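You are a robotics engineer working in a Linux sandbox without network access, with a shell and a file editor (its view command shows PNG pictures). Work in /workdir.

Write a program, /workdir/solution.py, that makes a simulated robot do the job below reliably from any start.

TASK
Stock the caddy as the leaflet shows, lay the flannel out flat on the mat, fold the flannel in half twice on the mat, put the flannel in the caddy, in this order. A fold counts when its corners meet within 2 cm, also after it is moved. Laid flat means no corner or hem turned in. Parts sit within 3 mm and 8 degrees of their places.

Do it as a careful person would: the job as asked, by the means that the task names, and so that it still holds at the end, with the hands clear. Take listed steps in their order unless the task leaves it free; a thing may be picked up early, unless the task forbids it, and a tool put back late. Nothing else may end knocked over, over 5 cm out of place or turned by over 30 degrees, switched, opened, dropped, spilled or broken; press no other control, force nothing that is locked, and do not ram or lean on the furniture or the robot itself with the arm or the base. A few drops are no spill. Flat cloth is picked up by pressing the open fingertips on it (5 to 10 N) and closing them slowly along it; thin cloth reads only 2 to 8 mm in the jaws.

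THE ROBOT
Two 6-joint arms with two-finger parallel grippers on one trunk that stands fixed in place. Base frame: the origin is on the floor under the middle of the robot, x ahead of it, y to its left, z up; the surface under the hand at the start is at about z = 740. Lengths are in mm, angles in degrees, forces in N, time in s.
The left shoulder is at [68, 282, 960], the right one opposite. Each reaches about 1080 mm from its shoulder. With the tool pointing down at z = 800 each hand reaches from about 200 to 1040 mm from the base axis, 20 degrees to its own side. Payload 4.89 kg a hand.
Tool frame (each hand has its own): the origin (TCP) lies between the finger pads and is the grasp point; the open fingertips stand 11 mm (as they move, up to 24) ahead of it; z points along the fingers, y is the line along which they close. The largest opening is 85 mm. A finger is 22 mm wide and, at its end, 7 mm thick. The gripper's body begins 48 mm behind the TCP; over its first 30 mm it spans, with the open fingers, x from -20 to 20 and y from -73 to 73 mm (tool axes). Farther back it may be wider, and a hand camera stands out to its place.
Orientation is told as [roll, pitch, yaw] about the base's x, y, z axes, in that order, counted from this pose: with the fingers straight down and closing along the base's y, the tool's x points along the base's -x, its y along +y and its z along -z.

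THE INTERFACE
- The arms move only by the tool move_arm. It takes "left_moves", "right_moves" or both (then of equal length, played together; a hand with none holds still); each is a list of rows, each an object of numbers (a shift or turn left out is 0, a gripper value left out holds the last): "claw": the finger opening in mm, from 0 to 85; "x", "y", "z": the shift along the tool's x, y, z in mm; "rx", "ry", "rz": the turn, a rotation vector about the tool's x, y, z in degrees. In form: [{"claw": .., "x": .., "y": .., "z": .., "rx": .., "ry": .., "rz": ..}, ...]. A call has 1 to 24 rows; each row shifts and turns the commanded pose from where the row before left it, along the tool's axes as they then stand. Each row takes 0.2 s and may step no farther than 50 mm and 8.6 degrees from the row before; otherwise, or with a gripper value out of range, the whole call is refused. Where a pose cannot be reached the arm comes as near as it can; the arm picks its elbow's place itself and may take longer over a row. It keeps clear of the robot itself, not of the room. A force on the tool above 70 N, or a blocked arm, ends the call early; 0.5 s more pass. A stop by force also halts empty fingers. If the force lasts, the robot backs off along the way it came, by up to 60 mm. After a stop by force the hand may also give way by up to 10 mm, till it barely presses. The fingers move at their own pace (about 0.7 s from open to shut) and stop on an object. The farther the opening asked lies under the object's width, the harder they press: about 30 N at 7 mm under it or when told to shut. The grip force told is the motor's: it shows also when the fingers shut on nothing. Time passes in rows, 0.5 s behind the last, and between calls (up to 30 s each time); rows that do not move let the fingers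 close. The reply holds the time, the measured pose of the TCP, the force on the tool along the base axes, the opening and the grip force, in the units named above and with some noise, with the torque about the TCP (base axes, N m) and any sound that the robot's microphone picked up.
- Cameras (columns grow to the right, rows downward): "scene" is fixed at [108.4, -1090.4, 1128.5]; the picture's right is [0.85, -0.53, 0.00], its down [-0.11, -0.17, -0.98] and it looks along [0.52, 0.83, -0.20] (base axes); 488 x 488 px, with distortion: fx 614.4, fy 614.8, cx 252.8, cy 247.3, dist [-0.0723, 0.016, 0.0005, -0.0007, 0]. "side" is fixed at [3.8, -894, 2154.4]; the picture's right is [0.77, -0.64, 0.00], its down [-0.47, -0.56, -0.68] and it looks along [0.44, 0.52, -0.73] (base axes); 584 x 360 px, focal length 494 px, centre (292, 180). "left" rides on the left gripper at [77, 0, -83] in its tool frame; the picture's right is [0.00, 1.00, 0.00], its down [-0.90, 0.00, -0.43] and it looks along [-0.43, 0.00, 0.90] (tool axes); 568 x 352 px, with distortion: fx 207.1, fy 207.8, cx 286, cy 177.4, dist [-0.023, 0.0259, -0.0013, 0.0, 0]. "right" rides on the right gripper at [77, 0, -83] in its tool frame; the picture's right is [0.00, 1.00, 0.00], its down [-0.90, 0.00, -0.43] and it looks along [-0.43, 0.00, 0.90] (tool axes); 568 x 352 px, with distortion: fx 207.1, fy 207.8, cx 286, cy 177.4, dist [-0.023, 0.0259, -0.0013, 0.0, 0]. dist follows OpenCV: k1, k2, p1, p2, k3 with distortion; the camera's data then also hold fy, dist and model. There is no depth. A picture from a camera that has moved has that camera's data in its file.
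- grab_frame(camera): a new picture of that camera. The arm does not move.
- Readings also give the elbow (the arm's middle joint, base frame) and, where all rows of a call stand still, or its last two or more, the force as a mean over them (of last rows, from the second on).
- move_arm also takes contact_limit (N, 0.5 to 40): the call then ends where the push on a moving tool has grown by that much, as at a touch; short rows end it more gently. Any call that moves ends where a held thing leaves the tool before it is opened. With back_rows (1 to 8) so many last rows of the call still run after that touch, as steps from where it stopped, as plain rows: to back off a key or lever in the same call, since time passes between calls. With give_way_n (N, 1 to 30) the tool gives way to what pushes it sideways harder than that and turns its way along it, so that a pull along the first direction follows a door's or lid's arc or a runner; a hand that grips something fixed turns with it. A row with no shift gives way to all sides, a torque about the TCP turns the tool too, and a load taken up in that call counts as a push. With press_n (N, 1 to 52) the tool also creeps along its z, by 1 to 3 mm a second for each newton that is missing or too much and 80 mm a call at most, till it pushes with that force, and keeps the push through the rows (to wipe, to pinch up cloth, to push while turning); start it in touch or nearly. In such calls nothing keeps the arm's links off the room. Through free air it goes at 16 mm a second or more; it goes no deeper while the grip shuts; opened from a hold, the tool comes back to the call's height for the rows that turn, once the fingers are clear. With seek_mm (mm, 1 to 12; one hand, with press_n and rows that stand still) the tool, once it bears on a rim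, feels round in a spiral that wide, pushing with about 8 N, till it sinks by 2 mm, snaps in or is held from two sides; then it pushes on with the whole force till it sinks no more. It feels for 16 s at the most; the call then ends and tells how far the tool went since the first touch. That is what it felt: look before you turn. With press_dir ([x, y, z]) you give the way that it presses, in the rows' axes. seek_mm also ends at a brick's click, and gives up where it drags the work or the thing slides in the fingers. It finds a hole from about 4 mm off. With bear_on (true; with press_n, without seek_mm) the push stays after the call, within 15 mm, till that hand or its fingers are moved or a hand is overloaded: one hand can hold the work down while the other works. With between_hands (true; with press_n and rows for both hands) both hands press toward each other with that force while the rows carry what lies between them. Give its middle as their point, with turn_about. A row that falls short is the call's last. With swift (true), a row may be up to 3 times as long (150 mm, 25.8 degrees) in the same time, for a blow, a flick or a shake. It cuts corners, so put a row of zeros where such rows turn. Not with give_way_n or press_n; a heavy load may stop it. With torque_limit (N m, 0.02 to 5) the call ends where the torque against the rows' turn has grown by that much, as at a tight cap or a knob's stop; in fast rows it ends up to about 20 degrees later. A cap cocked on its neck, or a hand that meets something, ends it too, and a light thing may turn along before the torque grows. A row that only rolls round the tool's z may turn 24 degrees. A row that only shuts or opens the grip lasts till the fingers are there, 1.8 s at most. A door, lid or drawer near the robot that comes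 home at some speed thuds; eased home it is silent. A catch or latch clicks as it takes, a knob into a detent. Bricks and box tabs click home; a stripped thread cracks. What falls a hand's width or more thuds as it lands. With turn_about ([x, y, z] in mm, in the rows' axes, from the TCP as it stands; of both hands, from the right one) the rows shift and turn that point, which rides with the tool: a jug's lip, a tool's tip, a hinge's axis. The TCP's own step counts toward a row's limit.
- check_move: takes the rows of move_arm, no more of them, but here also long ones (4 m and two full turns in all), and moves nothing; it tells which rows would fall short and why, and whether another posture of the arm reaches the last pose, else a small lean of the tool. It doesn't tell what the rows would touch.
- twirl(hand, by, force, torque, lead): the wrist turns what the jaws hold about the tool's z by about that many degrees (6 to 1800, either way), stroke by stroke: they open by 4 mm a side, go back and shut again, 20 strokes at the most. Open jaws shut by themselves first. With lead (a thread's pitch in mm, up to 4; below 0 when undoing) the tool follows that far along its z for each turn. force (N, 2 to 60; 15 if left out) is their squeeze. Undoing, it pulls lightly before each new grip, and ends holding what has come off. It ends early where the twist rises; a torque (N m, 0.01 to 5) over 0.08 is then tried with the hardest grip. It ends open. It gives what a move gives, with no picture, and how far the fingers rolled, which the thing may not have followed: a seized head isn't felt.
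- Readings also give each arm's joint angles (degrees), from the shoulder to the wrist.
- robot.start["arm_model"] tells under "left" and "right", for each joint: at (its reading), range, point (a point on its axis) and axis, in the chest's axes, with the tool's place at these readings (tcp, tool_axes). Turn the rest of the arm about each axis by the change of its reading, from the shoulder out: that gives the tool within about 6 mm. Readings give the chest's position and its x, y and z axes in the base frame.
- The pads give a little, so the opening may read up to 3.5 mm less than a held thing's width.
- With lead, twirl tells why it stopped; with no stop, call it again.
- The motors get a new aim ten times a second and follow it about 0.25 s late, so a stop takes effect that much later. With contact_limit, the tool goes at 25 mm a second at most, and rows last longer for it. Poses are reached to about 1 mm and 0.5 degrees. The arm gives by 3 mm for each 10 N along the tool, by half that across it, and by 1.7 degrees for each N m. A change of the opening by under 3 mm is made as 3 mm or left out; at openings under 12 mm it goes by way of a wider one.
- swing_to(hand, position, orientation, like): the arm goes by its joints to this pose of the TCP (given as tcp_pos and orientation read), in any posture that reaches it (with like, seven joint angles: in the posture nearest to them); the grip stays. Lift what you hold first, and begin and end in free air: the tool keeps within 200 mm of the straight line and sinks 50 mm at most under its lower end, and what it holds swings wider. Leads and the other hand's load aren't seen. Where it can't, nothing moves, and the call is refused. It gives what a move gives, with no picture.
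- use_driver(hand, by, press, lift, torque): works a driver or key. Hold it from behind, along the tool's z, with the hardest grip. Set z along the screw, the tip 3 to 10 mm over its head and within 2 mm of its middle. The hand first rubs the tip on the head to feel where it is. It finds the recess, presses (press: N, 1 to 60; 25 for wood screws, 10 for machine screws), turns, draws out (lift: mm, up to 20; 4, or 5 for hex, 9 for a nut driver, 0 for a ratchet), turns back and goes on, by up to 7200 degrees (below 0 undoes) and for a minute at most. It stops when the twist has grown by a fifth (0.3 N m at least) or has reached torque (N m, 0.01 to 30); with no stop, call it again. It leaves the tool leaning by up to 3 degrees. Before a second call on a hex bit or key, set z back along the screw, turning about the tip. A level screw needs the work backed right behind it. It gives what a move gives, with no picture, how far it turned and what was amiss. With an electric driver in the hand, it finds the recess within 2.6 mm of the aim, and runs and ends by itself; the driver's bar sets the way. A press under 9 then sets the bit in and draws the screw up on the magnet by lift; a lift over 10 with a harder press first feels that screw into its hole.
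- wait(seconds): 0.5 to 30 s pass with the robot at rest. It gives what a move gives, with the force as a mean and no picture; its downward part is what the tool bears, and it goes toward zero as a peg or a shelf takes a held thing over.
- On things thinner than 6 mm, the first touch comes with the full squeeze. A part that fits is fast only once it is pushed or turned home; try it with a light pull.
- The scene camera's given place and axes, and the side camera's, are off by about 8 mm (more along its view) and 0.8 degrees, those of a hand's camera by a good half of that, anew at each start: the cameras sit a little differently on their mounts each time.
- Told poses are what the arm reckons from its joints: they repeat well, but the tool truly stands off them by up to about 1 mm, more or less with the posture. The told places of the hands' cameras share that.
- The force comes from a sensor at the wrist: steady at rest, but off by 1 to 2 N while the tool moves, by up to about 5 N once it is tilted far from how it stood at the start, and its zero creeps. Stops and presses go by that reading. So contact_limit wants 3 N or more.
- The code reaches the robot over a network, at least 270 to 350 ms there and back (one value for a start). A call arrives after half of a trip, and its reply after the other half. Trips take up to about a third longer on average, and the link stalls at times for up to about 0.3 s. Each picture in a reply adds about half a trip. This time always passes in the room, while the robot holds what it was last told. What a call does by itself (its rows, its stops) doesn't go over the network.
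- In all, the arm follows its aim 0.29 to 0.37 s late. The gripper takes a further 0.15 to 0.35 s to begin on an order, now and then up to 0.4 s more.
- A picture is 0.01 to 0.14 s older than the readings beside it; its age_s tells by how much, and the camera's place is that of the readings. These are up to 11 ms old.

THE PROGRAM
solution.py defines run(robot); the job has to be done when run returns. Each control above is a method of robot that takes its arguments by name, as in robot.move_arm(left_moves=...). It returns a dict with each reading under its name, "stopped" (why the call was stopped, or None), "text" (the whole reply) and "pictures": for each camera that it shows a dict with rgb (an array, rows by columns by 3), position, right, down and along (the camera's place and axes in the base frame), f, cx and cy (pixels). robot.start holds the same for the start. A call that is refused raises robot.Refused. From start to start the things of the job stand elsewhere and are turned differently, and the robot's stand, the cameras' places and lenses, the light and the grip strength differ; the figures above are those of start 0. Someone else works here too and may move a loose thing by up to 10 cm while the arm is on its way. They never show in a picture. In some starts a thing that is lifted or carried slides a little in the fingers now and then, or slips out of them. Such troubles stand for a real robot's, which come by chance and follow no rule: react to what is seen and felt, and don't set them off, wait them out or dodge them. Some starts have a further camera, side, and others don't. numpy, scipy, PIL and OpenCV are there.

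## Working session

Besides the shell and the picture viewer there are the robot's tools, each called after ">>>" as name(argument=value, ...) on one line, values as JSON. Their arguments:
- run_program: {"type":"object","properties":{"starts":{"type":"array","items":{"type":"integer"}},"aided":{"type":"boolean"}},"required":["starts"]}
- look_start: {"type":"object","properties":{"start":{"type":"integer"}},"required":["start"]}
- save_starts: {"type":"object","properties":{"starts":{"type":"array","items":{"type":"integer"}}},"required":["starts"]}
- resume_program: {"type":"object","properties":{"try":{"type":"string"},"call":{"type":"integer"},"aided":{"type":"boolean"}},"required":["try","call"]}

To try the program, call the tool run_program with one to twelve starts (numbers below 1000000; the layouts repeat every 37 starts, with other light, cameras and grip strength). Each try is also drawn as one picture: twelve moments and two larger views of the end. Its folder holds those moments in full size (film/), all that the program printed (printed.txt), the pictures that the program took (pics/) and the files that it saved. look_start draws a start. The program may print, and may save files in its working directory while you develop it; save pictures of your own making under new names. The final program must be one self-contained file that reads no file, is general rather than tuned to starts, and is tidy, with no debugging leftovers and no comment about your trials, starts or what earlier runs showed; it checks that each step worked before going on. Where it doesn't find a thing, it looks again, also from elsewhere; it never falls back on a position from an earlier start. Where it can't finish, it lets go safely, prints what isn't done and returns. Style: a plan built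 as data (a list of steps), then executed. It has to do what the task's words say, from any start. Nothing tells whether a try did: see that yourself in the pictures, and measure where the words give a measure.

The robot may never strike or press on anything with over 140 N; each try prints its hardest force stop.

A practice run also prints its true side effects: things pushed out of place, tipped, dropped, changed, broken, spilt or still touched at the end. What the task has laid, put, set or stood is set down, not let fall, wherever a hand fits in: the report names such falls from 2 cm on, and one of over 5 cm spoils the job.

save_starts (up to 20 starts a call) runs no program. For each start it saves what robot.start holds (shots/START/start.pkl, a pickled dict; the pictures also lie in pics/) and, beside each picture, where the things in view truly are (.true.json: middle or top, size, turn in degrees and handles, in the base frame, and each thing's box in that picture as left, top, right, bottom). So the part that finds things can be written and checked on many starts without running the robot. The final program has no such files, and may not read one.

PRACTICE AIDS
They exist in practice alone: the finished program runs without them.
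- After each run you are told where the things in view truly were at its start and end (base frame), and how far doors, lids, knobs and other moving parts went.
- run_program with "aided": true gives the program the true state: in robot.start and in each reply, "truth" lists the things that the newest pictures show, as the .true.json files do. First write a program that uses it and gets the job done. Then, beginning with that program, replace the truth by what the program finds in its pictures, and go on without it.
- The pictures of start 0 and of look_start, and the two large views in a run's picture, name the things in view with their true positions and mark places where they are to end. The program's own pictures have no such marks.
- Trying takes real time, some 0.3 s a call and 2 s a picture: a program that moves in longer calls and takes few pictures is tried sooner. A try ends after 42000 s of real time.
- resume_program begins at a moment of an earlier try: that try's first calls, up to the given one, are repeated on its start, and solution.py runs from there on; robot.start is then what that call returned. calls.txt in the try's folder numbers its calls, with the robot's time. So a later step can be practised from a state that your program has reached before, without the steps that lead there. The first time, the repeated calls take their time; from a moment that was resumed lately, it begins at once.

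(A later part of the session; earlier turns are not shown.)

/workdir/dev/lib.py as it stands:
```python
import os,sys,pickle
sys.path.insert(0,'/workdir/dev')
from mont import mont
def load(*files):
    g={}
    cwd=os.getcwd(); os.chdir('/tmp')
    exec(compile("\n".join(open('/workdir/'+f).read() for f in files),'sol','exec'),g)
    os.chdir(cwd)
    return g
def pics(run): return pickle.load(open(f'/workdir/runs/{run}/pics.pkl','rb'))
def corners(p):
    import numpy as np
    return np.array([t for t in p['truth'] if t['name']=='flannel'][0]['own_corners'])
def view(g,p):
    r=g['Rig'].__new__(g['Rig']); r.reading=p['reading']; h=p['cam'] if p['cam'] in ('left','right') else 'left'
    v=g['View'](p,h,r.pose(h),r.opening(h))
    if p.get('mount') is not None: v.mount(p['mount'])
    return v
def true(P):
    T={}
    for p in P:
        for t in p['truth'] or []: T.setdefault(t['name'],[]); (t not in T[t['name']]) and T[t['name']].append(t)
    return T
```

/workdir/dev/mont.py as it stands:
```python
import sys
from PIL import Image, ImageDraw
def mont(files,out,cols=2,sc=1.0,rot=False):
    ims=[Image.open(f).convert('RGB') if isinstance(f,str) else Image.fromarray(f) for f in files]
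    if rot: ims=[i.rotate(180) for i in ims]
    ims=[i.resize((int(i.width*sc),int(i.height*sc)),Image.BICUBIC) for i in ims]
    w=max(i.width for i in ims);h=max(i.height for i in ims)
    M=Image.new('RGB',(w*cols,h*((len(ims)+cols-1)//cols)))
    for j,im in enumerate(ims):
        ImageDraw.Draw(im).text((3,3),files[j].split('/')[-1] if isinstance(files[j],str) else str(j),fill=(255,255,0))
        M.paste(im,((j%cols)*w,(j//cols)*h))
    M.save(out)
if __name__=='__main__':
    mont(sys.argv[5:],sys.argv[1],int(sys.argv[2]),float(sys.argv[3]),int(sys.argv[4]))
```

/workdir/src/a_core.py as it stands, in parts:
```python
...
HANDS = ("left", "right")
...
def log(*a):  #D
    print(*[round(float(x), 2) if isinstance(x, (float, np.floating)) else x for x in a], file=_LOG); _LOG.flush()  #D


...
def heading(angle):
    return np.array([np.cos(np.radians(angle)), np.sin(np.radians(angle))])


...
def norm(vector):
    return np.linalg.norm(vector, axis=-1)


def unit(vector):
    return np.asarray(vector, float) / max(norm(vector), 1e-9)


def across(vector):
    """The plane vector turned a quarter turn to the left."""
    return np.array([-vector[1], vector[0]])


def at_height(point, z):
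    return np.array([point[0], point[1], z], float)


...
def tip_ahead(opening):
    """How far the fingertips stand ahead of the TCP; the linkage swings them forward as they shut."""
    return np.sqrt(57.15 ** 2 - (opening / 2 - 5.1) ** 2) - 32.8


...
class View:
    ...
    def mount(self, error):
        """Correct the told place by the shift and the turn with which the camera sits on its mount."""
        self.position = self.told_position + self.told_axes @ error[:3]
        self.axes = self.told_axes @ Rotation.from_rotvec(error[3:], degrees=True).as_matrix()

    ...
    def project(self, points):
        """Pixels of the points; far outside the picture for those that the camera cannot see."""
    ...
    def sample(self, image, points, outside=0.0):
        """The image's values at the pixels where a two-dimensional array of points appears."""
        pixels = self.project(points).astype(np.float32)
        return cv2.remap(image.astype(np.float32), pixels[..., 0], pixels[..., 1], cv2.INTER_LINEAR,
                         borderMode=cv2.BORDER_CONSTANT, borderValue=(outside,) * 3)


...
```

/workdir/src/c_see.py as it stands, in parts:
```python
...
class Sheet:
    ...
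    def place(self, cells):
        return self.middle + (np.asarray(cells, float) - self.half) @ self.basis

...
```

View /workdir/start0/pics/000_right.png

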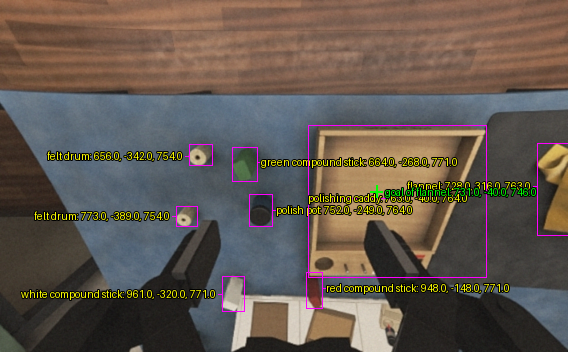

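View /workdir/start0/pics/000_scene.png

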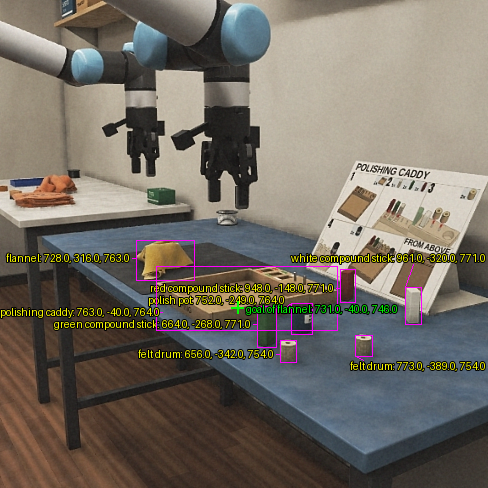

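```bash
cd /workdir; python3 - <<'E'
import pickle,sys
sys.path.insert(0,'dev')
from mont import mont
L=pickle.load(open('runs/003_start0/log.pkl','rb'))
print(len(L), type(L[0]), L[0].keys() if isinstance(L[0],dict) else [type(x) for x in L[0]])
E
cat dev/t4.py; cat dev/pz.py
```

```text
13 <class 'dict'> dict_keys(['position', 'right', 'down', 'along', 'f', 'cx', 'cy', 'fy', 'dist', 'model', 'age_s', 'rgb', 'tag', 'cam', 'left_tcp_pos', 'left_orientation', 'left_ft_force', 'left_wrist_torque', 'left_opening', 'left_grasp_force', 'left_joint angles', 'left_elbow', 'right_tcp_pos', 'right_orientation', 'right_ft_force', 'right_wrist_torque', 'right_opening', 'right_grasp_force', 'right_joint angles', 'right_elbow', 'truth'])
from lib import *
g=load('src/a_core.py','src/b_fit.py'); globals().update(g)
np.set_printoptions(precision=2)
ims=[]
for s in (0,3,8,14,20,22):
    P=pics(f'012_start{s}')
    for h in HANDS:
        V=[view(g,p) for p in P if p['cam']==h]
        E=np.array([(v.told_position-v.tcp)@v.tool for v in V])
        print(s,h,E.mean(0),E.std(0),V[0].lens[[0,1,0,1],[0,1,2,2]],V[0].dist, Rotation.from_matrix(V[0].tool.T@V[0].told_axes).as_euler('zyx',degrees=True))
        if s in(0,3):
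            im=np.mean([v.rgb for v in V],0)
            im=(np.clip(im/140,0,1)**0.7*255).astype(np.uint8)
            ims.append(cv2.resize(im[205:305,170:400],None,fx=3,fy=3,interpolation=cv2.INTER_CUBIC))
mont(ims,'/workdir/v/a.png',2,1,True)
import sys,pickle
sys.path.insert(0,'/workdir/dev')
from mont import mont
import numpy as np
from PIL import Image, ImageDraw
# zoom on the finger region of hand pictures
a=sys.argv
P=pickle.load(open(f'/workdir/runs/{a[1]}/pics.pkl','rb'))
idx=[]
for t in a[2].split(','):
    if '-' in t: x,y=t.split('-'); idx+=list(range(int(x),int(y)+1))
    else: idx.append(int(t))
ims=[]
for i in idx:
    if i>=len(P): continue
    im=Image.fromarray(P[i]['rgb']).rotate(180).crop((182,90,382,240)).resize((360,270),Image.BICUBIC)
    ImageDraw.Draw(im).text((3,15),f"{i} {P[i]['cam']}",fill=(255,0,0))
    ims.append(np.array(im))
mont(ims,'v/a.png',int(a[3]) if len(a)>3 else 3,1)
```

```bash
cd /workdir; python3 - <<'E'
import pickle,sys
sys.path.insert(0,'dev')
from mont import mont
L=pickle.load(open('runs/003_start0/log.pkl','rb'))
for i,l in enumerate(L): print(i,l['tag'],l['cam'],l['position'])
mont([L[i]['rgb'] for i in (1,3,6,7,8,10)],'v/a.png',2,1.5,True)
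E
```

```text
0 leaf right [618.  -39.4 980.4]
1 leaf right [753.8 -40.2 912.6]
2 leaf right [813.9  20.1 939.9]
3 leaf right [ 814.9 -100.6  941.1]
4 leaf right [814.3  20.9 861.2]
5 leaf right [813.6 -99.7 861.4]
6 rack right [820.1 -43.3 956.2]
7 rack right [819.1 -35.3 947.2]
8 rack right [824.9 -90.7 909.7]
9 rack right [755.  -90.5 908.8]
10 parts right [ 755.7 -289.8 1029.1]
11 parts right [ 654.9 -290.3  939.1]
12 fl left [671.3 317.  945.9]
```

View /workdir/v/a.png

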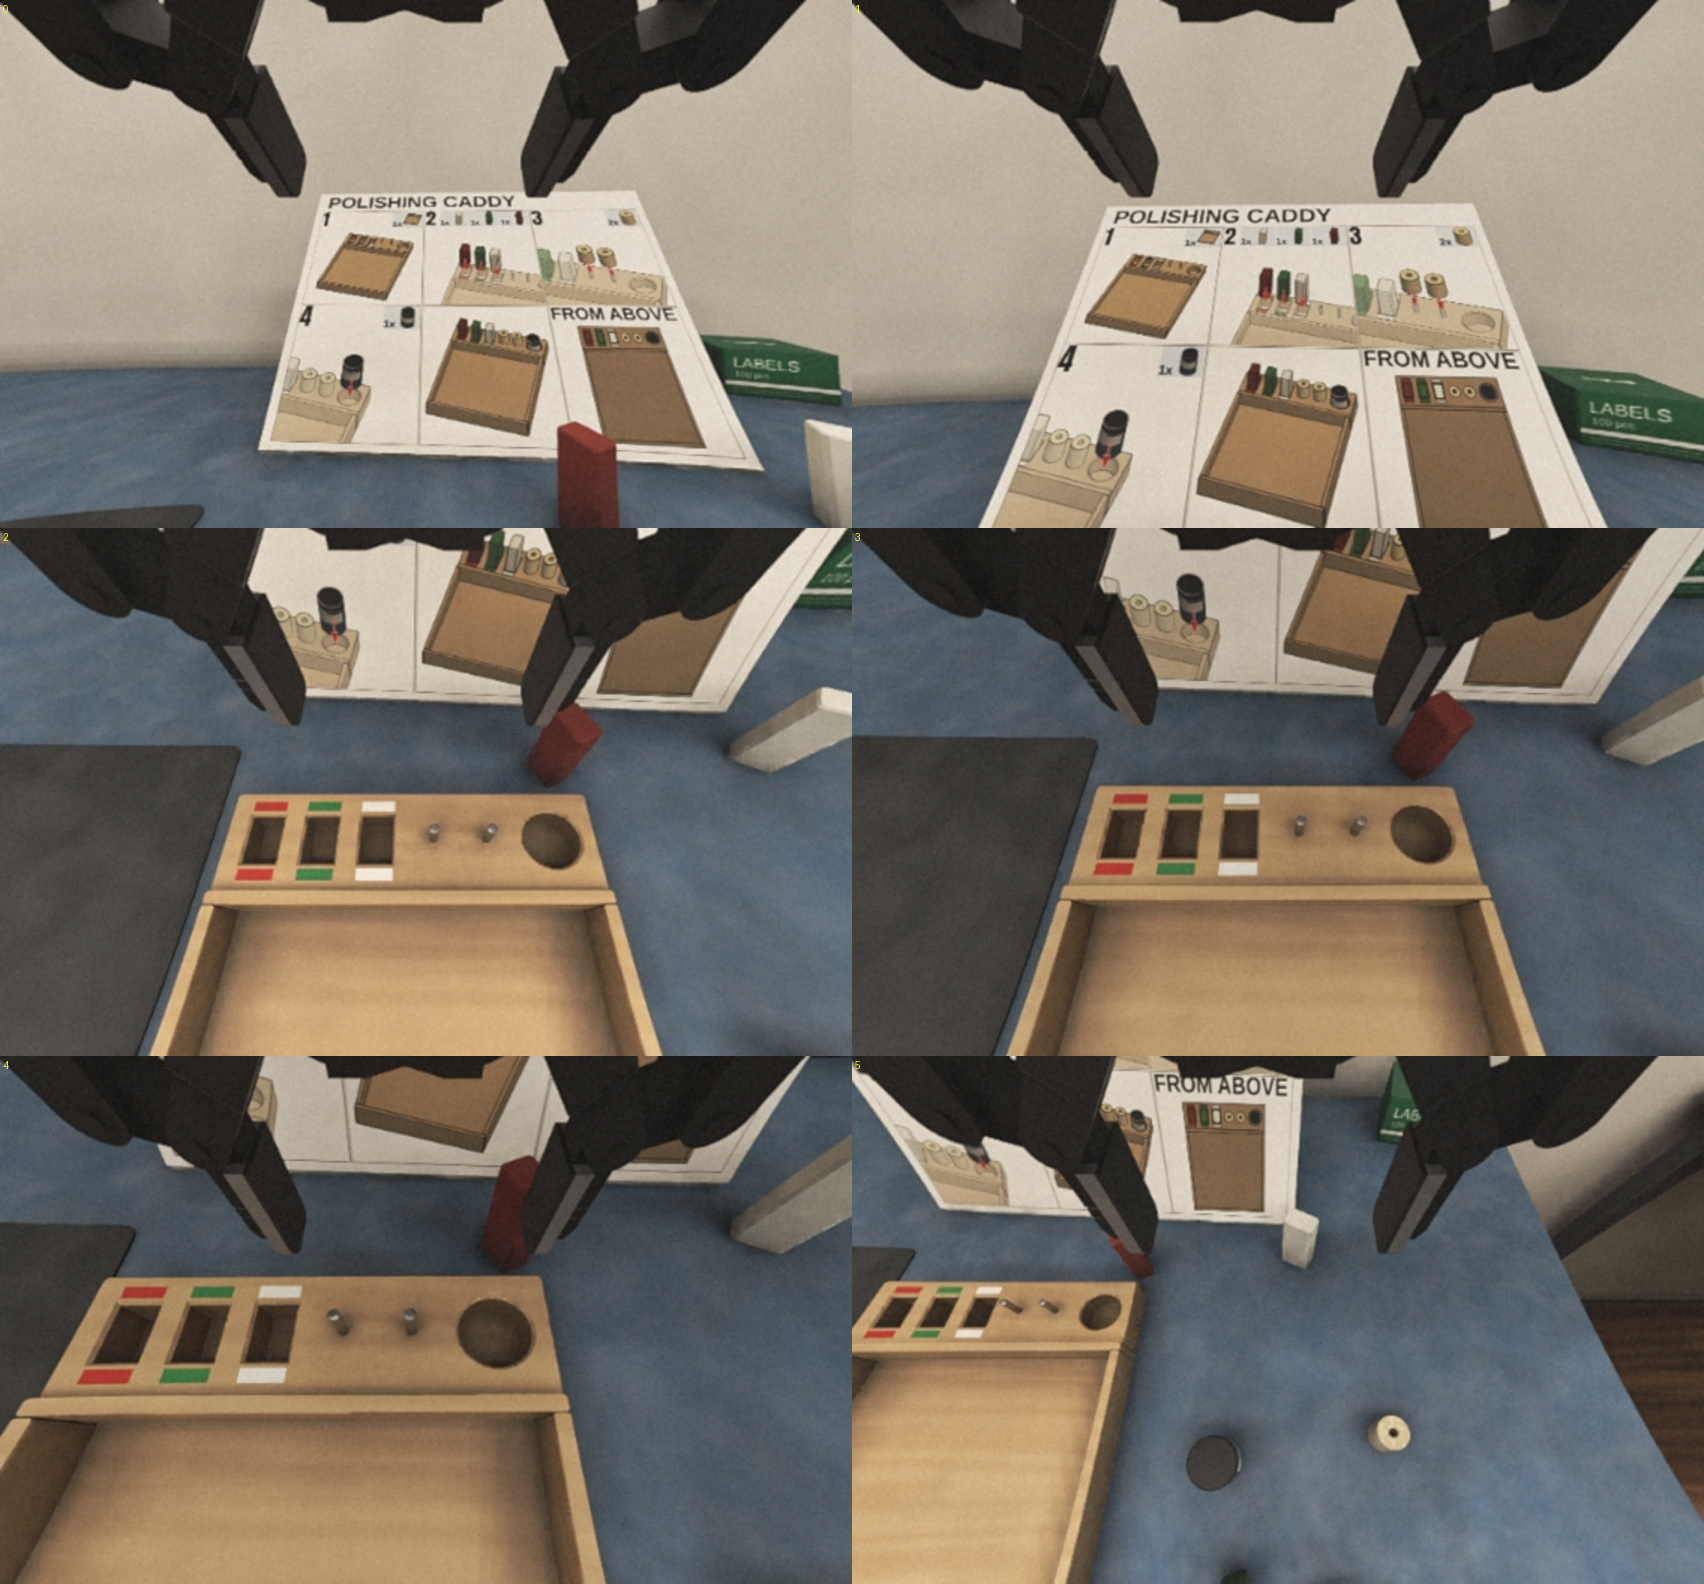

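```bash
cd /workdir; cat > dev/t5.py <<'E'
from lib import *
g=load('src/a_core.py','src/b_fit.py'); globals().update(g)
import glob
ims=[]
for s in (0,8):
    P=pics(f'012_start{s}')
    V=[view(g,p) for p in P if p['cam']=='right']
    im=np.mean([v.rgb for v in V],0)
    im=(np.clip(im/140,0,1)**0.7*255).astype(np.uint8)
    sc=7; x0,y0=165,205
    im=cv2.resize(im[y0:305,x0:250],None,fx=sc,fy=sc,interpolation=cv2.INTER_CUBIC)
    v=V[0]; o=42.5; t=tip_ahead(85)
    pts=np.array([[x,-y,z] for x in (11,-11) for y in (o,o+7) for z in (t,t-37.5)])
    px=(v.project(v.tcp+pts@v.tool.T)-[x0,y0]+.5)*sc-.5
    for i in range(8):
        for k in (1,2,4):
            if i&k==0: cv2.line(im,tuple(px[i].round().astype(int)),tuple(px[i|k].round().astype(int)),(0,255,0),1)
    ims.append(im)
mont(ims,'/workdir/v/a.png',2,1,True)
E
cd dev; python3 t5.py
```

```text
(no output)
```

View /workdir/v/a.png

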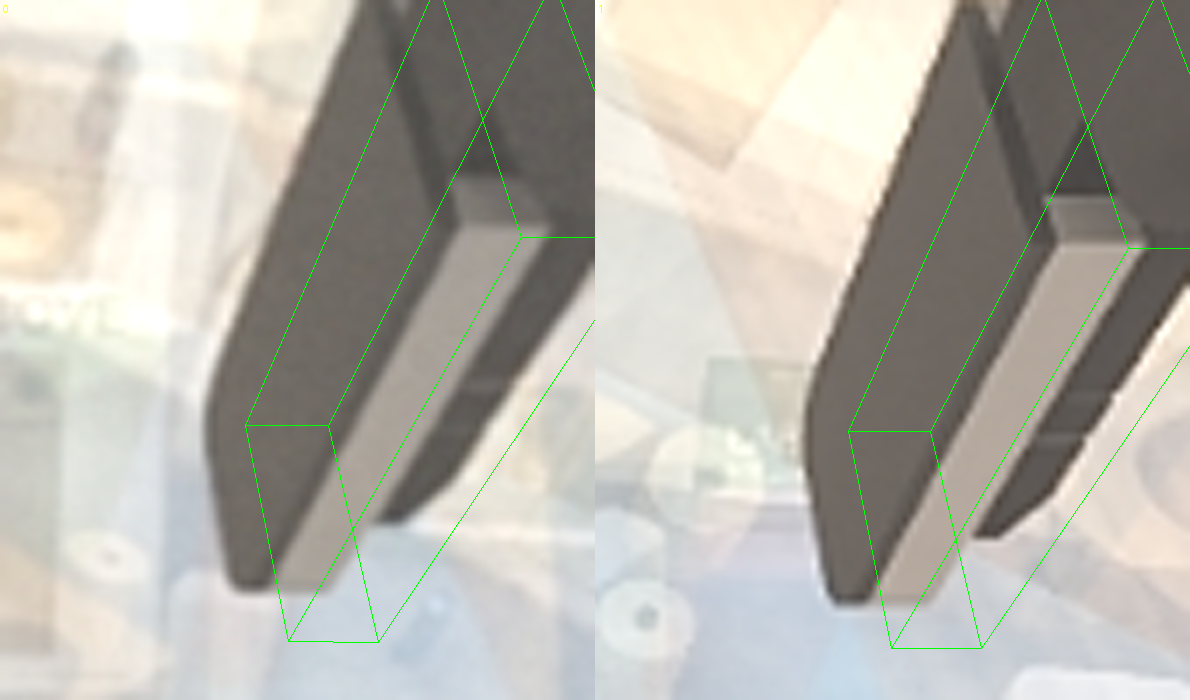

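```bash
cd /workdir; cat > src/b_fit.py <<'E'


# ---------------------------------------------------------------- fitting shapes to pictures
# A shape is an array of points on the edges of upright prisms: x, y, the outward normal, and the heights at which
# the edge is seen when its face is turned away from the camera and when it is turned toward it.
# A place is [x, y, yaw].

def side(start, end, heights, spacing):
    along = np.subtract(end, start)
    count = max(2, int(norm(along) / spacing))
    points = start + np.outer((np.arange(count) + 0.5) / count, along)
    return np.column_stack([points, np.tile([*-across(unit(along)), *heights], (count, 1))])


def box(middle, size, heights, spacing, rounding=0.0):
    sides = []
    for normal, (depth, length) in zip(map(heading, (0, 90, 180, 270)), (size, size[::-1]) * 2):
        centre, half = middle + normal * depth / 2, across(normal) * (length / 2 - rounding)
        sides.append(side(centre - half, centre + half, heights, spacing))
    return np.vstack(sides)


def disc(middle, radius, heights, count=24):
    normals = heading(np.arange(count) * 360 / count).T
    return np.column_stack([middle + radius * normals, normals, np.tile(heights, (count, 1))])


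def placed(points, place):
    """Plane points given in a thing's own frame, in the base frame."""
    return place[:2] + np.asarray(points, float) @ np.array([heading(place[2]), heading(place[2] + 90)])


def contour(view, shape, place):
    """The edges of a placed shape as this view sees them: points and their directions."""
    points, normals = placed(shape[:, :2], place), placed(shape[:, 2:4], np.array([0, 0, place[2]]))
    facing = ((view.position[:2] - points) * normals).sum(axis=1) > 0
    return np.column_stack([points, np.where(facing, shape[:, 5], shape[:, 4]), *across(normals.T), 0 * facing])


def find_edges(view, edges, search):
    """For each edge point: the nearby edge in the picture, the direction across it, and how clear it is (0 to 1)."""
    pixels = view.project(edges[:, :3])
    along = view.project(edges[:, :3] + edges[:, 3:]) - pixels
    crossing = across(along.T).T / np.maximum(norm(along), 1e-9)[:, None]
    steps = np.arange(-search - 1, search + 1.1, 0.5)
    lines = (pixels[:, None] + steps[:, None] * crossing[:, None]).astype(np.float32)
    colours = cv2.remap(view.rgb, lines[..., 0], lines[..., 1], cv2.INTER_CUBIC)
    slope = ndimage.gaussian_filter1d(colours, 1.5, axis=1, order=1, mode="nearest")
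    strength = norm(slope - 0.6 * slope.mean(axis=-1, keepdims=True))
    best = np.clip(np.argmax(strength * np.exp(-0.5 * (steps / search) ** 2), axis=1), 1, len(steps) - 2)
    before, peak, after = (strength[np.arange(len(best)), best + k] for k in (-1, 0, 1))
    offset = steps[best] + 0.5 * np.clip(0.5 * (after - before) / np.maximum(2 * peak - before - after, 1e-6), -1, 1)
    clear = np.clip(peak - 0.8, 0, 1) * view.shows(edges[:, :3]) * (np.abs(offset) < search)
    return pixels + offset[:, None] * crossing, crossing, clear


def fit(views, outlines, start, spread, searches):
    """Tune the values until the edges that outlines(values) lists for each view lie on the pictures' edges.

    Returns the values and the share of the visible points that met an edge."""
    values = start = np.array(start, float)

    def misses(trial):
        pixels = np.vstack([view.project(edges[:, :3]) for view, edges in zip(views, outlines(trial))])
        return np.clip(((pixels - goals) * crossings).sum(axis=1), -20, 20)

    for search in searches:
        marks = [find_edges(view, edges, search) for view, edges in zip(views, outlines(values))]
        goals, crossings, weights = map(np.concatenate, zip(*marks))
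        values = optimize.least_squares(lambda trial: np.concatenate([weights * misses(trial), (trial - start) / spread]),
                                        values, loss="cauchy", f_scale=search / 4, x_scale=spread, max_nfev=12).x
    shown = sum(view.shows(edges[:, :3]).sum() for view, edges in zip(views, outlines(values)))
    return values, (weights * (np.abs(misses(values)) < 1.0)).sum() / max(shown, 1)


class FingerView(View):
    """The mean of a hand's pictures, in which only its fingers stay sharp; places are in the tool's frame."""

    def __init__(self, views):
        self.__dict__.update(vars(views[0]))
        self.rgb = 80 * np.log(np.mean([view.rgb for view in views], axis=0) + 20)
        self.told_position = np.mean([(view.told_position - view.tcp) @ view.tool for view in views], axis=0)
        self.told_axes = Rotation.from_matrix([view.tool.T @ view.told_axes for view in views]).mean().as_matrix()

    def shows(self, points):
        return np.ones(len(points), bool)
E
cat > dev/t6.py <<'E'
from lib import *
g=load('src/a_core.py','src/b_fit.py'); globals().update(g)
import time
np.set_printoptions(precision=2)
def caddy(d):
    zt,zr,wt,wr,un,uf=d
    return np.vstack([side((80,wt),(-144,wt),(zt,740),14),side((un,112),(un,-112),(zt,740),14),side((-144,-wt),(80,-wt),(zt,740),14),
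      side((92,-wr),(146,-wr),(zr,740),10),side((uf,-112),(uf,112),(zr,740),14),side((146,wr),(92,wr),(zr,740),10)])
def pads(d):
    yi,tip,hw=d
    E=[]
    for s in (1,-1):
        E+=[[-hw,s*yi,tip-z,0,0,1] for z in np.linspace(5,26,12)]
        E+=[[x,s*yi,tip,1,0,0] for x in np.linspace(-7,7,12)]
        E+=[[hw,s*(yi+y),tip,0,1,0] for y in np.linspace(1,2,6)]
    return np.array(E,float)
def draw(v,edges,sc=2,crop=None):
    im=cv2.resize(np.clip(v.rgb if not isinstance(v,FingerView) else (v.rgb-250)*1.6,0,255).astype(np.uint8),None,fx=sc,fy=sc,interpolation=cv2.INTER_CUBIC)
    pts=edges[:,:3]
    for px,ok in zip(v.project(pts),v.shows(pts)):
        if px[0]>-500: cv2.circle(im,tuple(((px+.5)*sc-.5).round().astype(int)),1,(0,255,0) if ok else (255,0,255),-1)
    if crop: im=im[crop[1]*sc:crop[3]*sc,crop[0]*sc:crop[2]*sc]
    return np.ascontiguousarray(im)
if __name__=='__main__':
  ims=[]
  for s in (0,3,8,14,20,22):
    P=pics(f'012_start{s}'); T=true(P); V=[view(g,p) for p in P]
    F=[FingerView([v for v in V if v.hand==h]) for h in HANDS]
    m=T['mat'][0]['top']; c=np.array(T['caddy'][0]['top'])+[32,0,0]
    mat=box(np.zeros(2),(376,396),(742,740),20,12); cd=caddy([771,767.5,118,118,-150,150])
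    def table(x):
        for v in V+F: v.mount(x[:6] if v.hand=='left' else x[6:12])
        return [np.vstack([contour(v,mat,x[12:15]),contour(v,cd,x[15:18])]) for v in V]
    x0=np.r_[np.zeros(12),m[:2],0,c[:2],0]
    sp=np.r_[[4,4,6,.5,.5,.5]*2,[10,10,3]*2]
    t=time.time(); x,q=fit(V,table,x0,sp,(7,4,2.5,2)); table(x)
    print(s,round(q,2),x[:6],x[6:12],x[12:18]-x0[12:18],round(time.time()-t))
    for f in F:
        d,q=fit([f],lambda d:[pads(d)],[40,12,11],np.array([5,5,5.]),(10,6,3,2)); print('    ',d,round(q,2))
        ims.append(draw(f,pads(d),3,(170,200,400,300)))
  mont(ims[:8],'/workdir/v/a.png',2,1,True)
E
cd dev; python3 t6.py
```

```text
0 0.92 [ 2.81 -0.04 -4.88 -0.11 -0.02  0.16] [-4.14 -1.66 -1.93  0.38 -0.01 -0.07] [-0.16 -1.44 -0.08  0.12  0.43 -0.07] 1
     [42.65 10.78  9.25] 0.6
     [42.31  9.45  9.35] 0.6
3 0.89 [ 6.01  1.49 -2.53 -0.53 -0.25  0.66] [ 1.72  0.59  0.66 -0.4  -0.45  0.26] [-0.32  0.39 -0.27 -0.53 -0.18 -0.18] 1
     [42.83 10.31  9.14] 0.52
     [43.34 11.24  9.65] 0.6
8 0.92 [-5.05 -1.43  9.41  0.06 -0.07  0.49] [-1.59 -1.94 -3.66 -0.13 -0.01  0.32] [-0.42 -0.72 -0.04  0.18  0.8  -0.01] 1
     [41.42  9.   10.86] 0.58
     [40.88  9.18  9.7 ] 0.6
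14 0.94 [-0.9   4.    6.78  0.39 -0.68  0.19] [-2.12  5.47  4.1   0.02 -0.08 -0.42] [ 0.99 -2.16 -0.06  1.31 -0.08 -0.08] 1
     [42.52 10.37  9.29] 0.6
     [39.93  8.19  9.4 ] 0.53
20 0.91 [ 4.08 -1.76  4.45 -0.06 -0.28  0.64] [ 1.54 -2.7  -8.56 -0.04 -0.    0.14] [-0.61  0.4  -0.12 -0.73  0.97 -0.24] 1
     [42.54 10.89  9.27] 0.58
     [43.48 10.16  9.53] 0.6
22 0.94 [ 4.75 -1.74  9.26  0.18 -0.09  0.32] [ 2.05 -0.1   3.83 -0.48  0.25 -0.59] [ 0.02 -1.97 -0.12  0.43 -1.02  0.  ] 1
     [42.05  9.85  9.11] 0.6
     [42.09  9.98  9.52] 1.0
```

View /workdir/v/a.png

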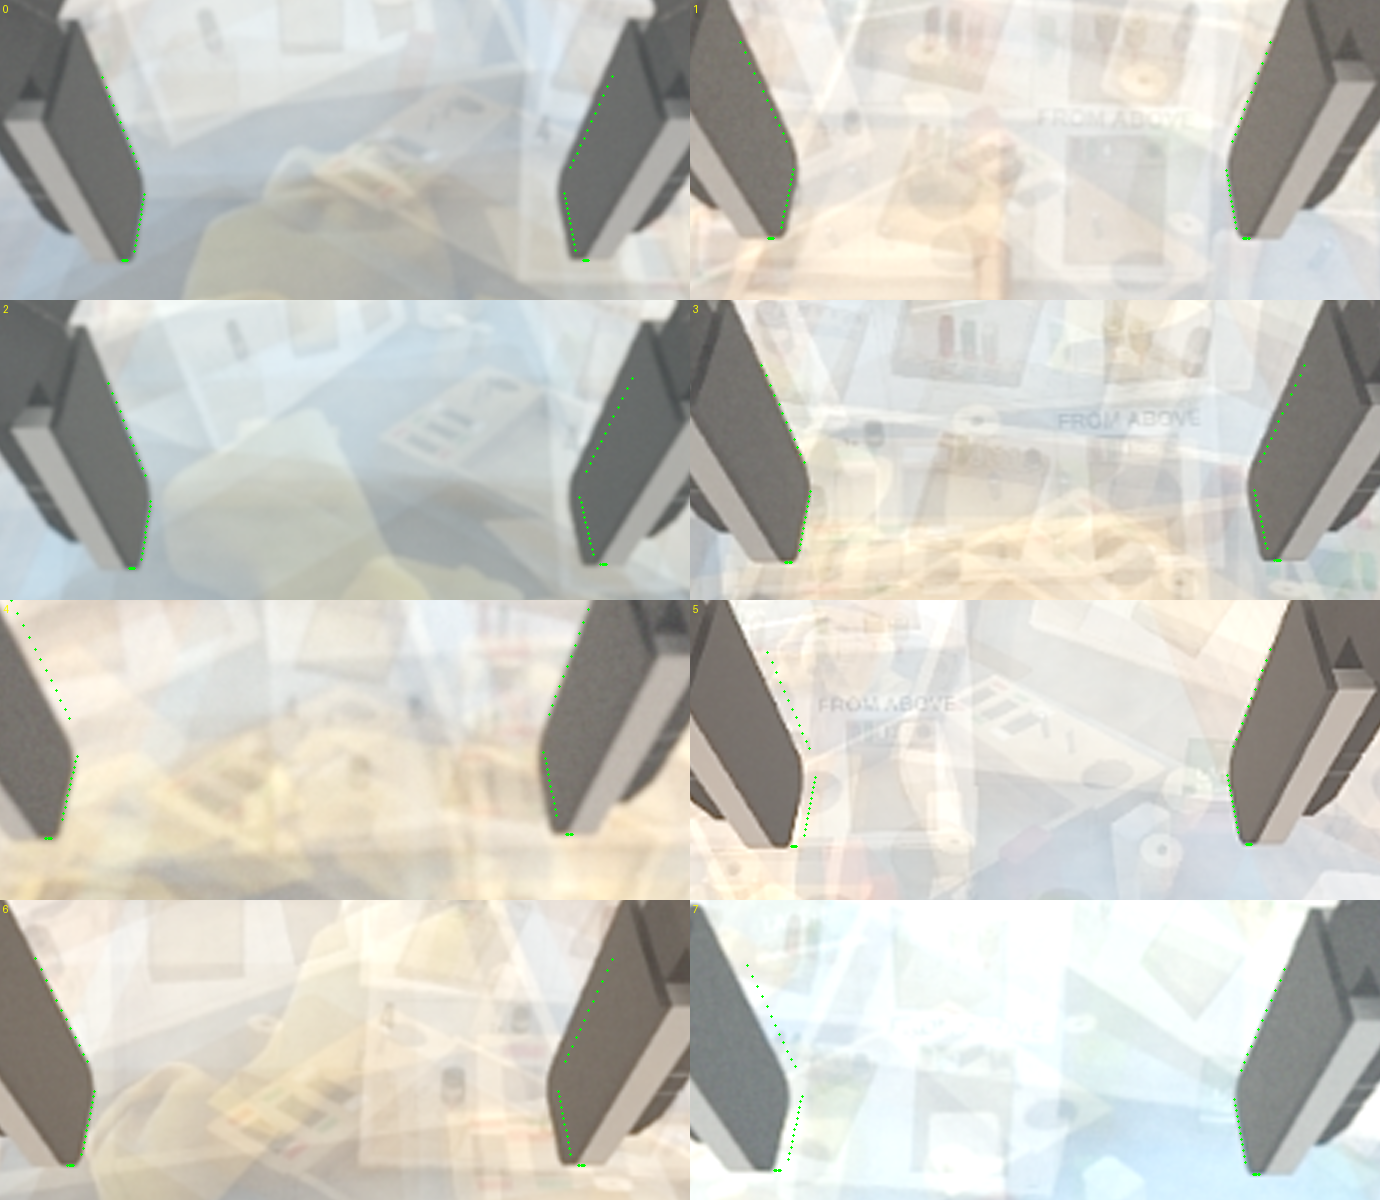

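```bash
cd /workdir; cat > dev/t7.py <<'E'
from t6 import *
M={}
for free in (1,0):
  for s in (0,3,8,14,20,22):
    P=pics(f'012_start{s}'); T=true(P); V=[view(g,p) for p in P]
    F=[FingerView([v for v in V if v.hand==h]) for h in HANDS]
    m=T['mat'][0]['top']; c=np.array(T['caddy'][0]['top'])+[32,0,0]
    mat=box(np.zeros(2),(376,396),(742,740),20,12); cd=caddy([771,767.5,118,118,-150,150])
    def table(x):
        for v in V+F: v.mount(x[:6] if v.hand=='left' else x[6:12])
        return [np.vstack([contour(v,mat,x[12:15]),contour(v,cd,x[15:18])]) for v in V]
    x0=np.r_[np.zeros(12),m[:2],0,c[:2],0,42.65,10.3,9.4]
    sp=np.r_[[4,4,6,.5,.5,.5]*2,[10,10,3]*2,[2 if free else .001]*3]
    t=time.time(); x,q=fit(V,table,x0,sp,(7,4))
    x,q=fit(V+F,lambda x:table(x)+[pads(x[18:])]*2,x,sp,(7,4,2.5,2))
    print(s,round(q,2),x[:6],x[6:12],x[12:18]-x0[12:18],x[18:],round(time.time()-t))
    M[s]=x
pickle.dump(M,open('mounts.pkl','wb'))
E
cd dev; python3 t7.py
```

```text
0 0.93 [ 1.88  0.21 -5.04 -0.08  0.08  0.19] [-3.41 -2.08 -1.83  0.31 -0.09 -0.08] [-0.19 -1.47 -0.06  0.22  0.43 -0.02] [41.86 10.07  9.4 ] 2
3 0.9 [ 4.39  0.8  -2.88 -0.64 -0.03  0.66] [ 0.65  1.26  0.93 -0.29 -0.29  0.29] [-0.25  0.53 -0.19 -0.53 -0.31 -0.12] [42.12 10.76  9.55] 3
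8 0.93 [-6.08 -1.25  9.21  0.09  0.01  0.52] [-3.29 -2.43 -2.18 -0.19  0.25  0.34] [-0.46 -0.92 -0.06  0.07  0.48  0.05] [41.84 10.82  9.36] 3
14 0.93 [-2.2   4.2   6.81  0.43 -0.56  0.25] [-3.7   4.63  5.13 -0.08  0.14 -0.4 ] [ 0.9  -2.35 -0.05  1.35 -0.28 -0.01] [41.24  9.98  9.33] 2
20 0.88 [ 2.79 -1.6   4.36 -0.05 -0.11  0.63] [ 0.91 -2.9  -8.48 -0.07  0.09  0.14] [-0.52  0.41 -0.03 -0.76  0.97 -0.19] [41.57 10.63  9.41] 3
22 0.95 [ 4.   -2.19  9.08  0.12 -0.01  0.32] [ 1.93  0.13  4.28 -0.44  0.29 -0.59] [-0.07 -2.08 -0.08  0.53 -1.11 -0.01] [41.76 10.04  9.36] 2
0 0.91 [ 2.95  0.21 -4.82 -0.08 -0.03  0.18] [-3.2  -2.61 -2.85  0.25 -0.17 -0.06] [-0.11 -1.38 -0.11  0.03  0.55 -0.07] [42.65 10.3   9.4 ] 3
3 0.86 [ 5.67  1.29 -2.58 -0.57 -0.21  0.68] [ 1.17  1.35  0.62 -0.28 -0.37  0.29] [-0.31  0.41 -0.26 -0.54 -0.26 -0.16] [42.65 10.3   9.4 ] 4
8 0.89 [-4.91 -0.88  9.29  0.14 -0.1   0.51] [-2.6  -2.38 -3.47 -0.19  0.09  0.35] [-0.37 -0.73 -0.07  0.11  0.7   0.03] [42.65 10.3   9.4 ] 2
14 0.9 [-0.78  4.01  6.76  0.4  -0.69  0.19] [-2.36  4.29  4.47 -0.12 -0.02 -0.39] [ 1.01 -2.14 -0.06  1.25 -0.06 -0.06] [42.65 10.3   9.4 ] 2
20 0.87 [ 4.42 -1.37  4.46 -0.01 -0.32  0.66] [ 0.27 -2.68 -8.51 -0.04  0.18  0.16] [-0.63  0.35 -0.15 -0.77  0.91 -0.17] [42.65 10.3   9.4 ] 2
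22 0.92 [ 5.1  -2.31  9.23  0.1  -0.13  0.33] [ 2.35 -0.48  3.08 -0.53  0.18 -0.57] [ 0.06 -1.94 -0.15  0.26 -0.84 -0.03] [42.65 10.3   9.4 ] 2
```

```bash
cd /workdir; cat > dev/t8.py <<'E'
from t6 import *
M={}
def pads2(): return pads([41.75,10.4,9.4])
for s in (0,3,8,14,20,22):
    P=pics(f'012_start{s}'); T=true(P); V=[view(g,p) for p in P]
    F=[FingerView([v for v in V if v.hand==h]) for h in HANDS]
    m=T['mat'][0]['top']; c=np.array(T['caddy'][0]['top'])+[32,0,0]
    mat=box(np.zeros(2),(376,396),(742,740),20,12); cd=caddy([771,767.5,118,118,-150,150])
    def table(x):
        for v in V+F: v.mount(x[:6] if v.hand=='left' else x[6:12])
        return [np.vstack([contour(v,mat,x[12:15]),contour(v,cd,x[15:18])]) for v in V]
    x0=np.r_[np.zeros(12),m[:2],0,c[:2],0]
    sp=np.r_[[4,4,6,.5,.5,.5]*2,[10,10,3]*2]
    x,q=fit(V,table,x0,sp,(7,4))
    x,q=fit(V+F,lambda x:table(x)+[pads2()]*2,x,sp,(7,4,2.5,2))
    M[s]=x; print(s,round(q,2),x)
pickle.dump(M,open('mounts.pkl','wb'))
L=pickle.load(open('../runs/003_start0/log.pkl','rb'))
ims=[]
for i in (6,7,8,9):
    p=dict(L[i],reading=L[i]); v=view(g,p); v.mount(M[0][6:12])
    sc=6
    u,w=np.meshgrid(np.arange(160,70,-1/sc),np.arange(125,-125,-1/sc),indexing='ij')
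    pts=np.dstack([763+u,-40+w,767.5+0*u])
    im=v.sample(v.rgb,pts).astype(np.uint8)
    for k in range(80,160,10): cv2.line(im,(0,(160-k)*sc),(12,(160-k)*sc),(0,255,255),1)
    for k in range(-120,121,10): cv2.line(im,((125-k)*sc,0),((125-k)*sc,12 if k%50 else 30),(0,255,255),1)
    ims.append(im)
mont([ims[0],ims[2],ims[3]],'/workdir/v/a.png',1,1)
E
cd dev; python3 t8.py
```

```text
0 0.93 [  1.86   0.14  -4.92  -0.09   0.08   0.19  -3.48  -2.07  -1.65   0.31  -0.07  -0.08 782.82 303.54  -0.06 763.24 -39.54  -0.02]
3 0.89 [   4.28    1.31   -2.75   -0.57   -0.02    0.66    0.9     1.73    1.     -0.21   -0.34    0.33  782.78  205.46   -0.18  762.51 -140.33   -0.18]
8 0.93 [ -6.07  -0.98   9.14   0.13   0.01   0.52  -3.27  -2.15  -2.25  -0.16   0.24   0.32 832.54 404.07  -0.06 813.12  60.43   0.05]
14 0.92 [ -1.9    3.81   6.66   0.37  -0.59   0.24  -3.51   4.11   4.34  -0.13   0.06  -0.35 783.96 402.65  -0.06 764.23  59.7   -0.05]
20 0.88 [   2.89   -1.61    4.22   -0.05   -0.13    0.65    0.4    -2.57   -8.33   -0.01    0.16    0.17  782.45  205.4    -0.07  762.24 -139.11   -0.18]
22 0.94 [  3.97  -2.39   9.2    0.09  -0.     0.32   1.87  -0.06   4.47  -0.47   0.31  -0.58 782.94 352.93  -0.08 763.57   8.93  -0.01]
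```

View /workdir/v/a.png

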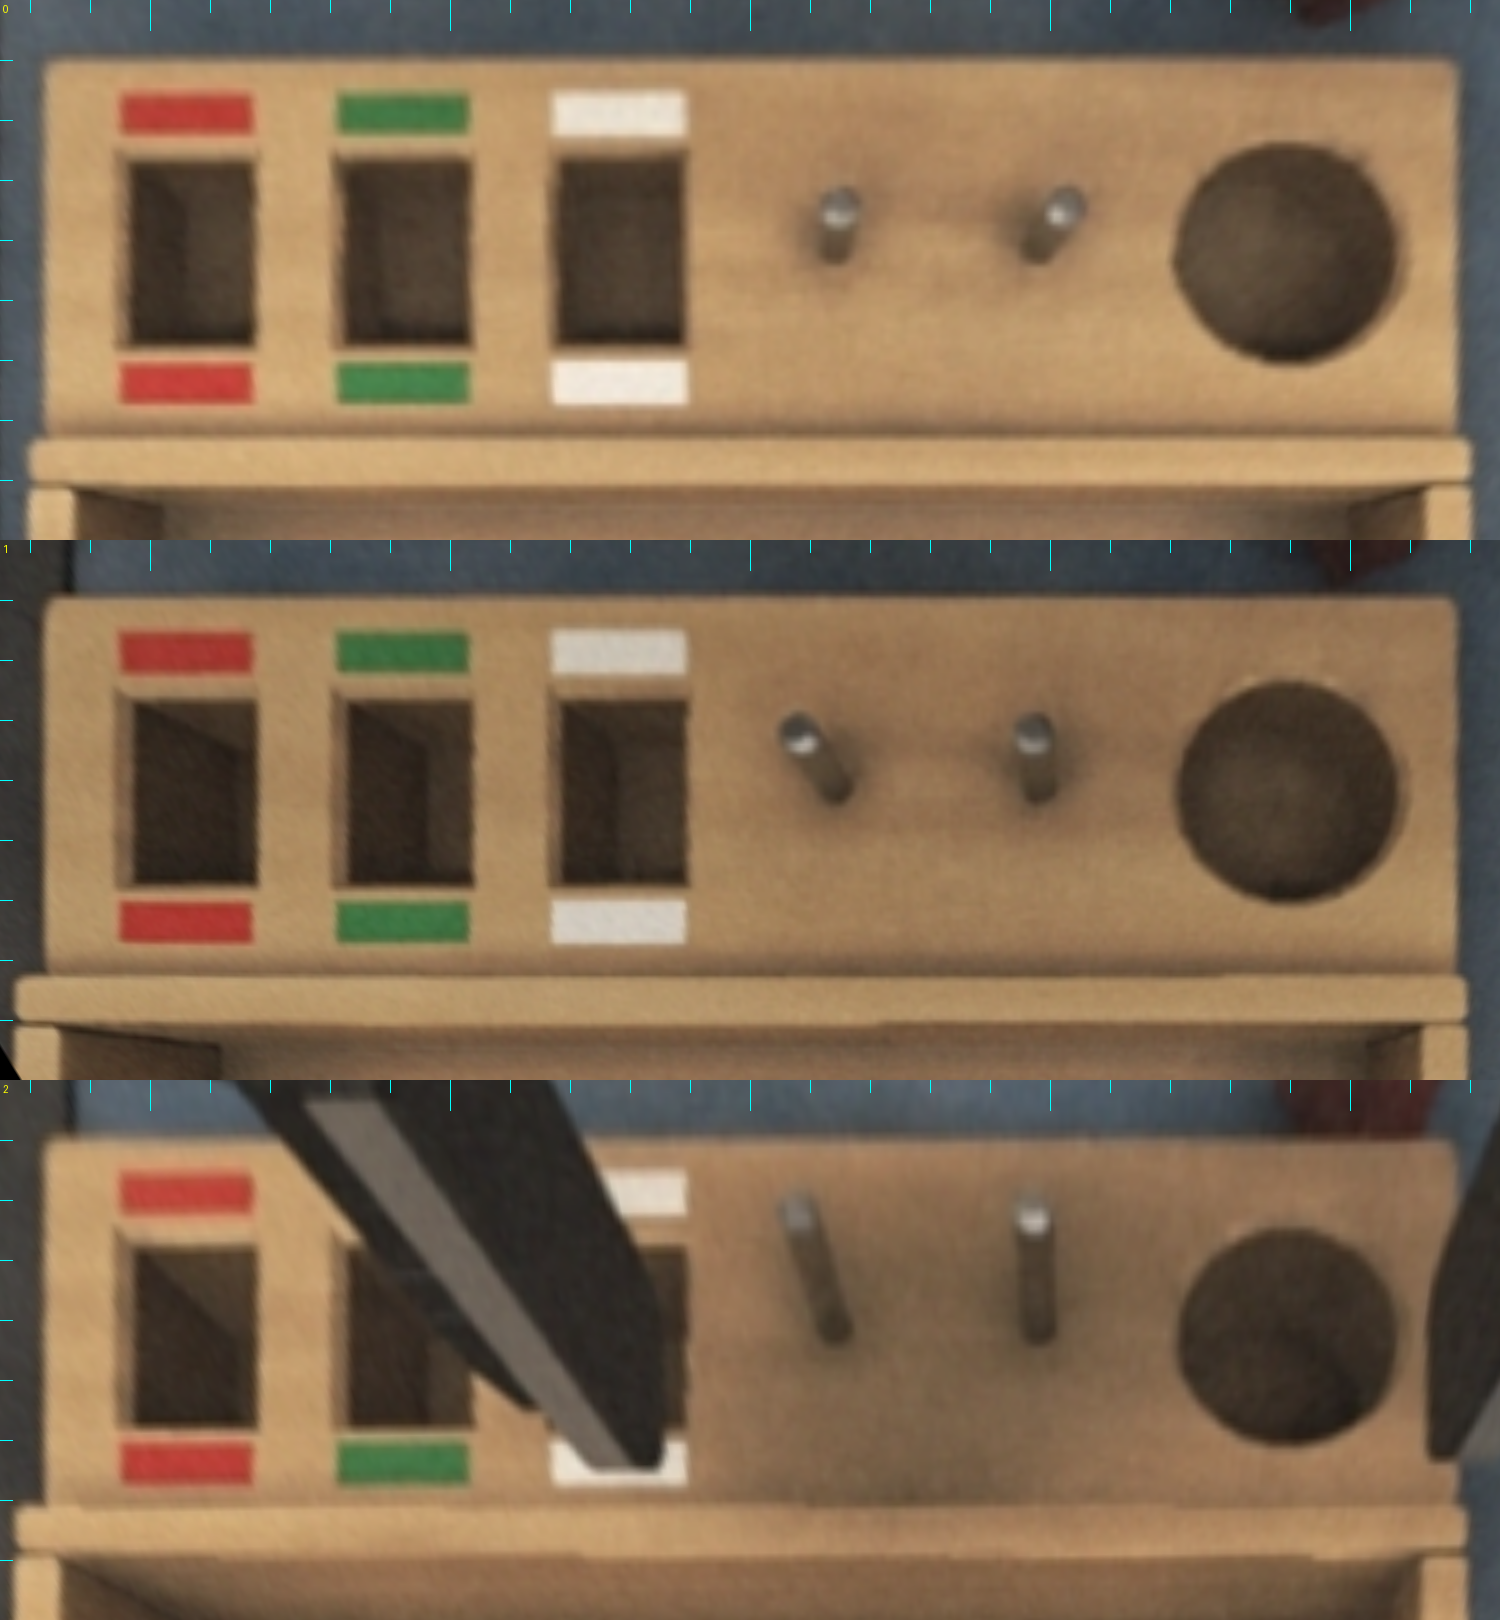

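```bash
cd /workdir; cat > dev/t9.py <<'E'
from t6 import *
M=pickle.load(open('mounts.pkl','rb'))
import matplotlib
E
cat > dev/t9.py <<'E'
from t6 import *
M=pickle.load(open('mounts.pkl','rb'))
ims=[]
for s in (0,3,8,14,20,22):
    P=pics(f'012_start{s}'); T=true(P); V=[view(g,p) for p in P if p['cam']=='right']
    for v in V: v.mount(M[s][6:12])
    x,y=np.meshgrid(np.arange(1100,540,-2.),np.arange(250,-600,-2.),indexing='ij')
    pts=np.dstack([x,y,740+0*x])
    S=np.array([np.where(v.shows(pts)[...,None],v.sample(v.rgb,pts),np.nan) for v in V])
    med=np.nan_to_num(np.nanmedian(S,0)); ims.append(med.astype(np.uint8))
    L=lambda c: np.array([np.log(c[0]/c[1]),np.log(c[2]/c[1]),np.log(c[1])])
    tab=np.median(med[(x>620)&(x<1000)&(y<-280)&(y>-480)],0)
    print(s,'table',tab,L(tab))
    for n in T:
        for t in T[n]:
            if 'stick' in n or 'drum' in n or 'pot' in n:
                p=at_height(t['centre'],t['foot_top_z'][1])+([8,0,0] if 'drum' in n else 0)
                C=np.array([L(v.sample(v.rgb,p[None,None])[0,0])-L(tab) for v in V if v.shows(p[None])[0]])
                print('   ',n[:9],len(C),np.median(C,0),C.std(0))
mont(ims,'/workdir/v/a.png',3,1.2)
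E
cd dev; python3 t9.py 2>/dev/null
```

```text
0 table [ 87.89  99.81 110.93] [-0.13  0.11  4.6 ]
    red compo 4 [ 0.9  -0.27 -0.51] [0.03 0.02 0.03]
    green com 7 [-0.25 -0.59  0.29] [0.01 0.02 0.06]
    white com 2 [ 0.17 -0.18  0.76] [0.01 0.02 0.  ]
    felt drum 6 [ 0.21 -0.33  0.69] [0.01 0.02 0.04]
    felt drum 6 [ 0.2  -0.32  0.64] [0.02 0.05 0.07]
    polish po 7 [ 0.19 -0.16 -0.72] [0.01 0.02 0.16]
3 table [ 81.24  95.23 105.41] [-0.16  0.1   4.56]
    red compo 4 [ 0.94 -0.23 -0.37] [0.01 0.01 0.04]
    green com 4 [-0.21 -0.55  0.12] [0.05 0.05 0.13]
    white com 6 [ 0.18 -0.15  0.79] [0.   0.   0.04]
    felt drum 3 [ 0.18 -0.2   0.62] [0.03 0.08 0.07]
    felt drum 7 [ 0.21 -0.31  0.68] [0.01 0.04 0.06]
    polish po 4 [ 0.17 -0.16 -0.3 ] [0.   0.   0.22]
8 table [101.38 115.03 126.93] [-0.13  0.1   4.75]
    red compo 6 [ 0.98 -0.27 -0.59] [0.01 0.01 0.11]
    green com 7 [-0.24 -0.64  0.17] [0.01 0.   0.08]
    white com 7 [ 0.18 -0.17  0.59] [0.   0.01 0.04]
    felt drum 7 [ 0.21 -0.34  0.45] [0.01 0.04 0.07]
    felt drum 7 [ 0.22 -0.33  0.46] [0.02 0.05 0.06]
    polish po 7 [ 0.21 -0.19 -0.94] [0.01 0.01 0.15]
14 table [104.21 134.99 159.87] [-0.26  0.17  4.91]
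    red compo 7 [ 0.97 -0.26 -0.56] [0.02 0.02 0.11]
    green com 6 [-0.22 -0.61  0.07] [0.02 0.02 0.1 ]
    white com 7 [ 0.21 -0.18  0.54] [0.02 0.01 0.06]
    felt drum 7 [ 0.24 -0.3   0.5 ] [0.01 0.02 0.06]
    felt drum 1 [ 0.24 -0.26  0.55] [0. 0. 0.]
    polish po 7 [ 0.2  -0.18 -0.34] [0.02 0.01 0.17]
20 table [ 84.04  99.81 110.  ] [-0.17  0.1   4.6 ]
    red compo 7 [ 0.96 -0.25 -0.54] [0.01 0.01 0.09]
    green com 4 [-0.27 -0.62  0.34] [0.   0.01 0.03]
    white com 6 [ 0.18 -0.15  0.7 ] [0.   0.01 0.05]
    felt drum 4 [ 0.19 -0.23  0.58] [0.02 0.04 0.07]
    felt drum 4 [ 0.22 -0.3   0.49] [0.04 0.09 0.05]
    polish po 2 [ 0.17 -0.17 -0.73] [0.   0.01 0.05]
22 table [106.56 127.68 143.77] [-0.18  0.12  4.85]
    red compo 7 [ 0.96 -0.29 -0.62] [0.01 0.01 0.07]
    green com 7 [-0.22 -0.62  0.08] [0.02 0.03 0.11]
    white com 6 [ 0.2  -0.17  0.57] [0.01 0.01 0.03]
    felt drum 7 [ 0.22 -0.28  0.57] [0.   0.01 0.04]
    felt drum 7 [ 0.23 -0.31  0.42] [0.02 0.04 0.08]
    polish po 5 [ 0.24 -0.21 -0.96] [0.02 0.03 0.04]
```

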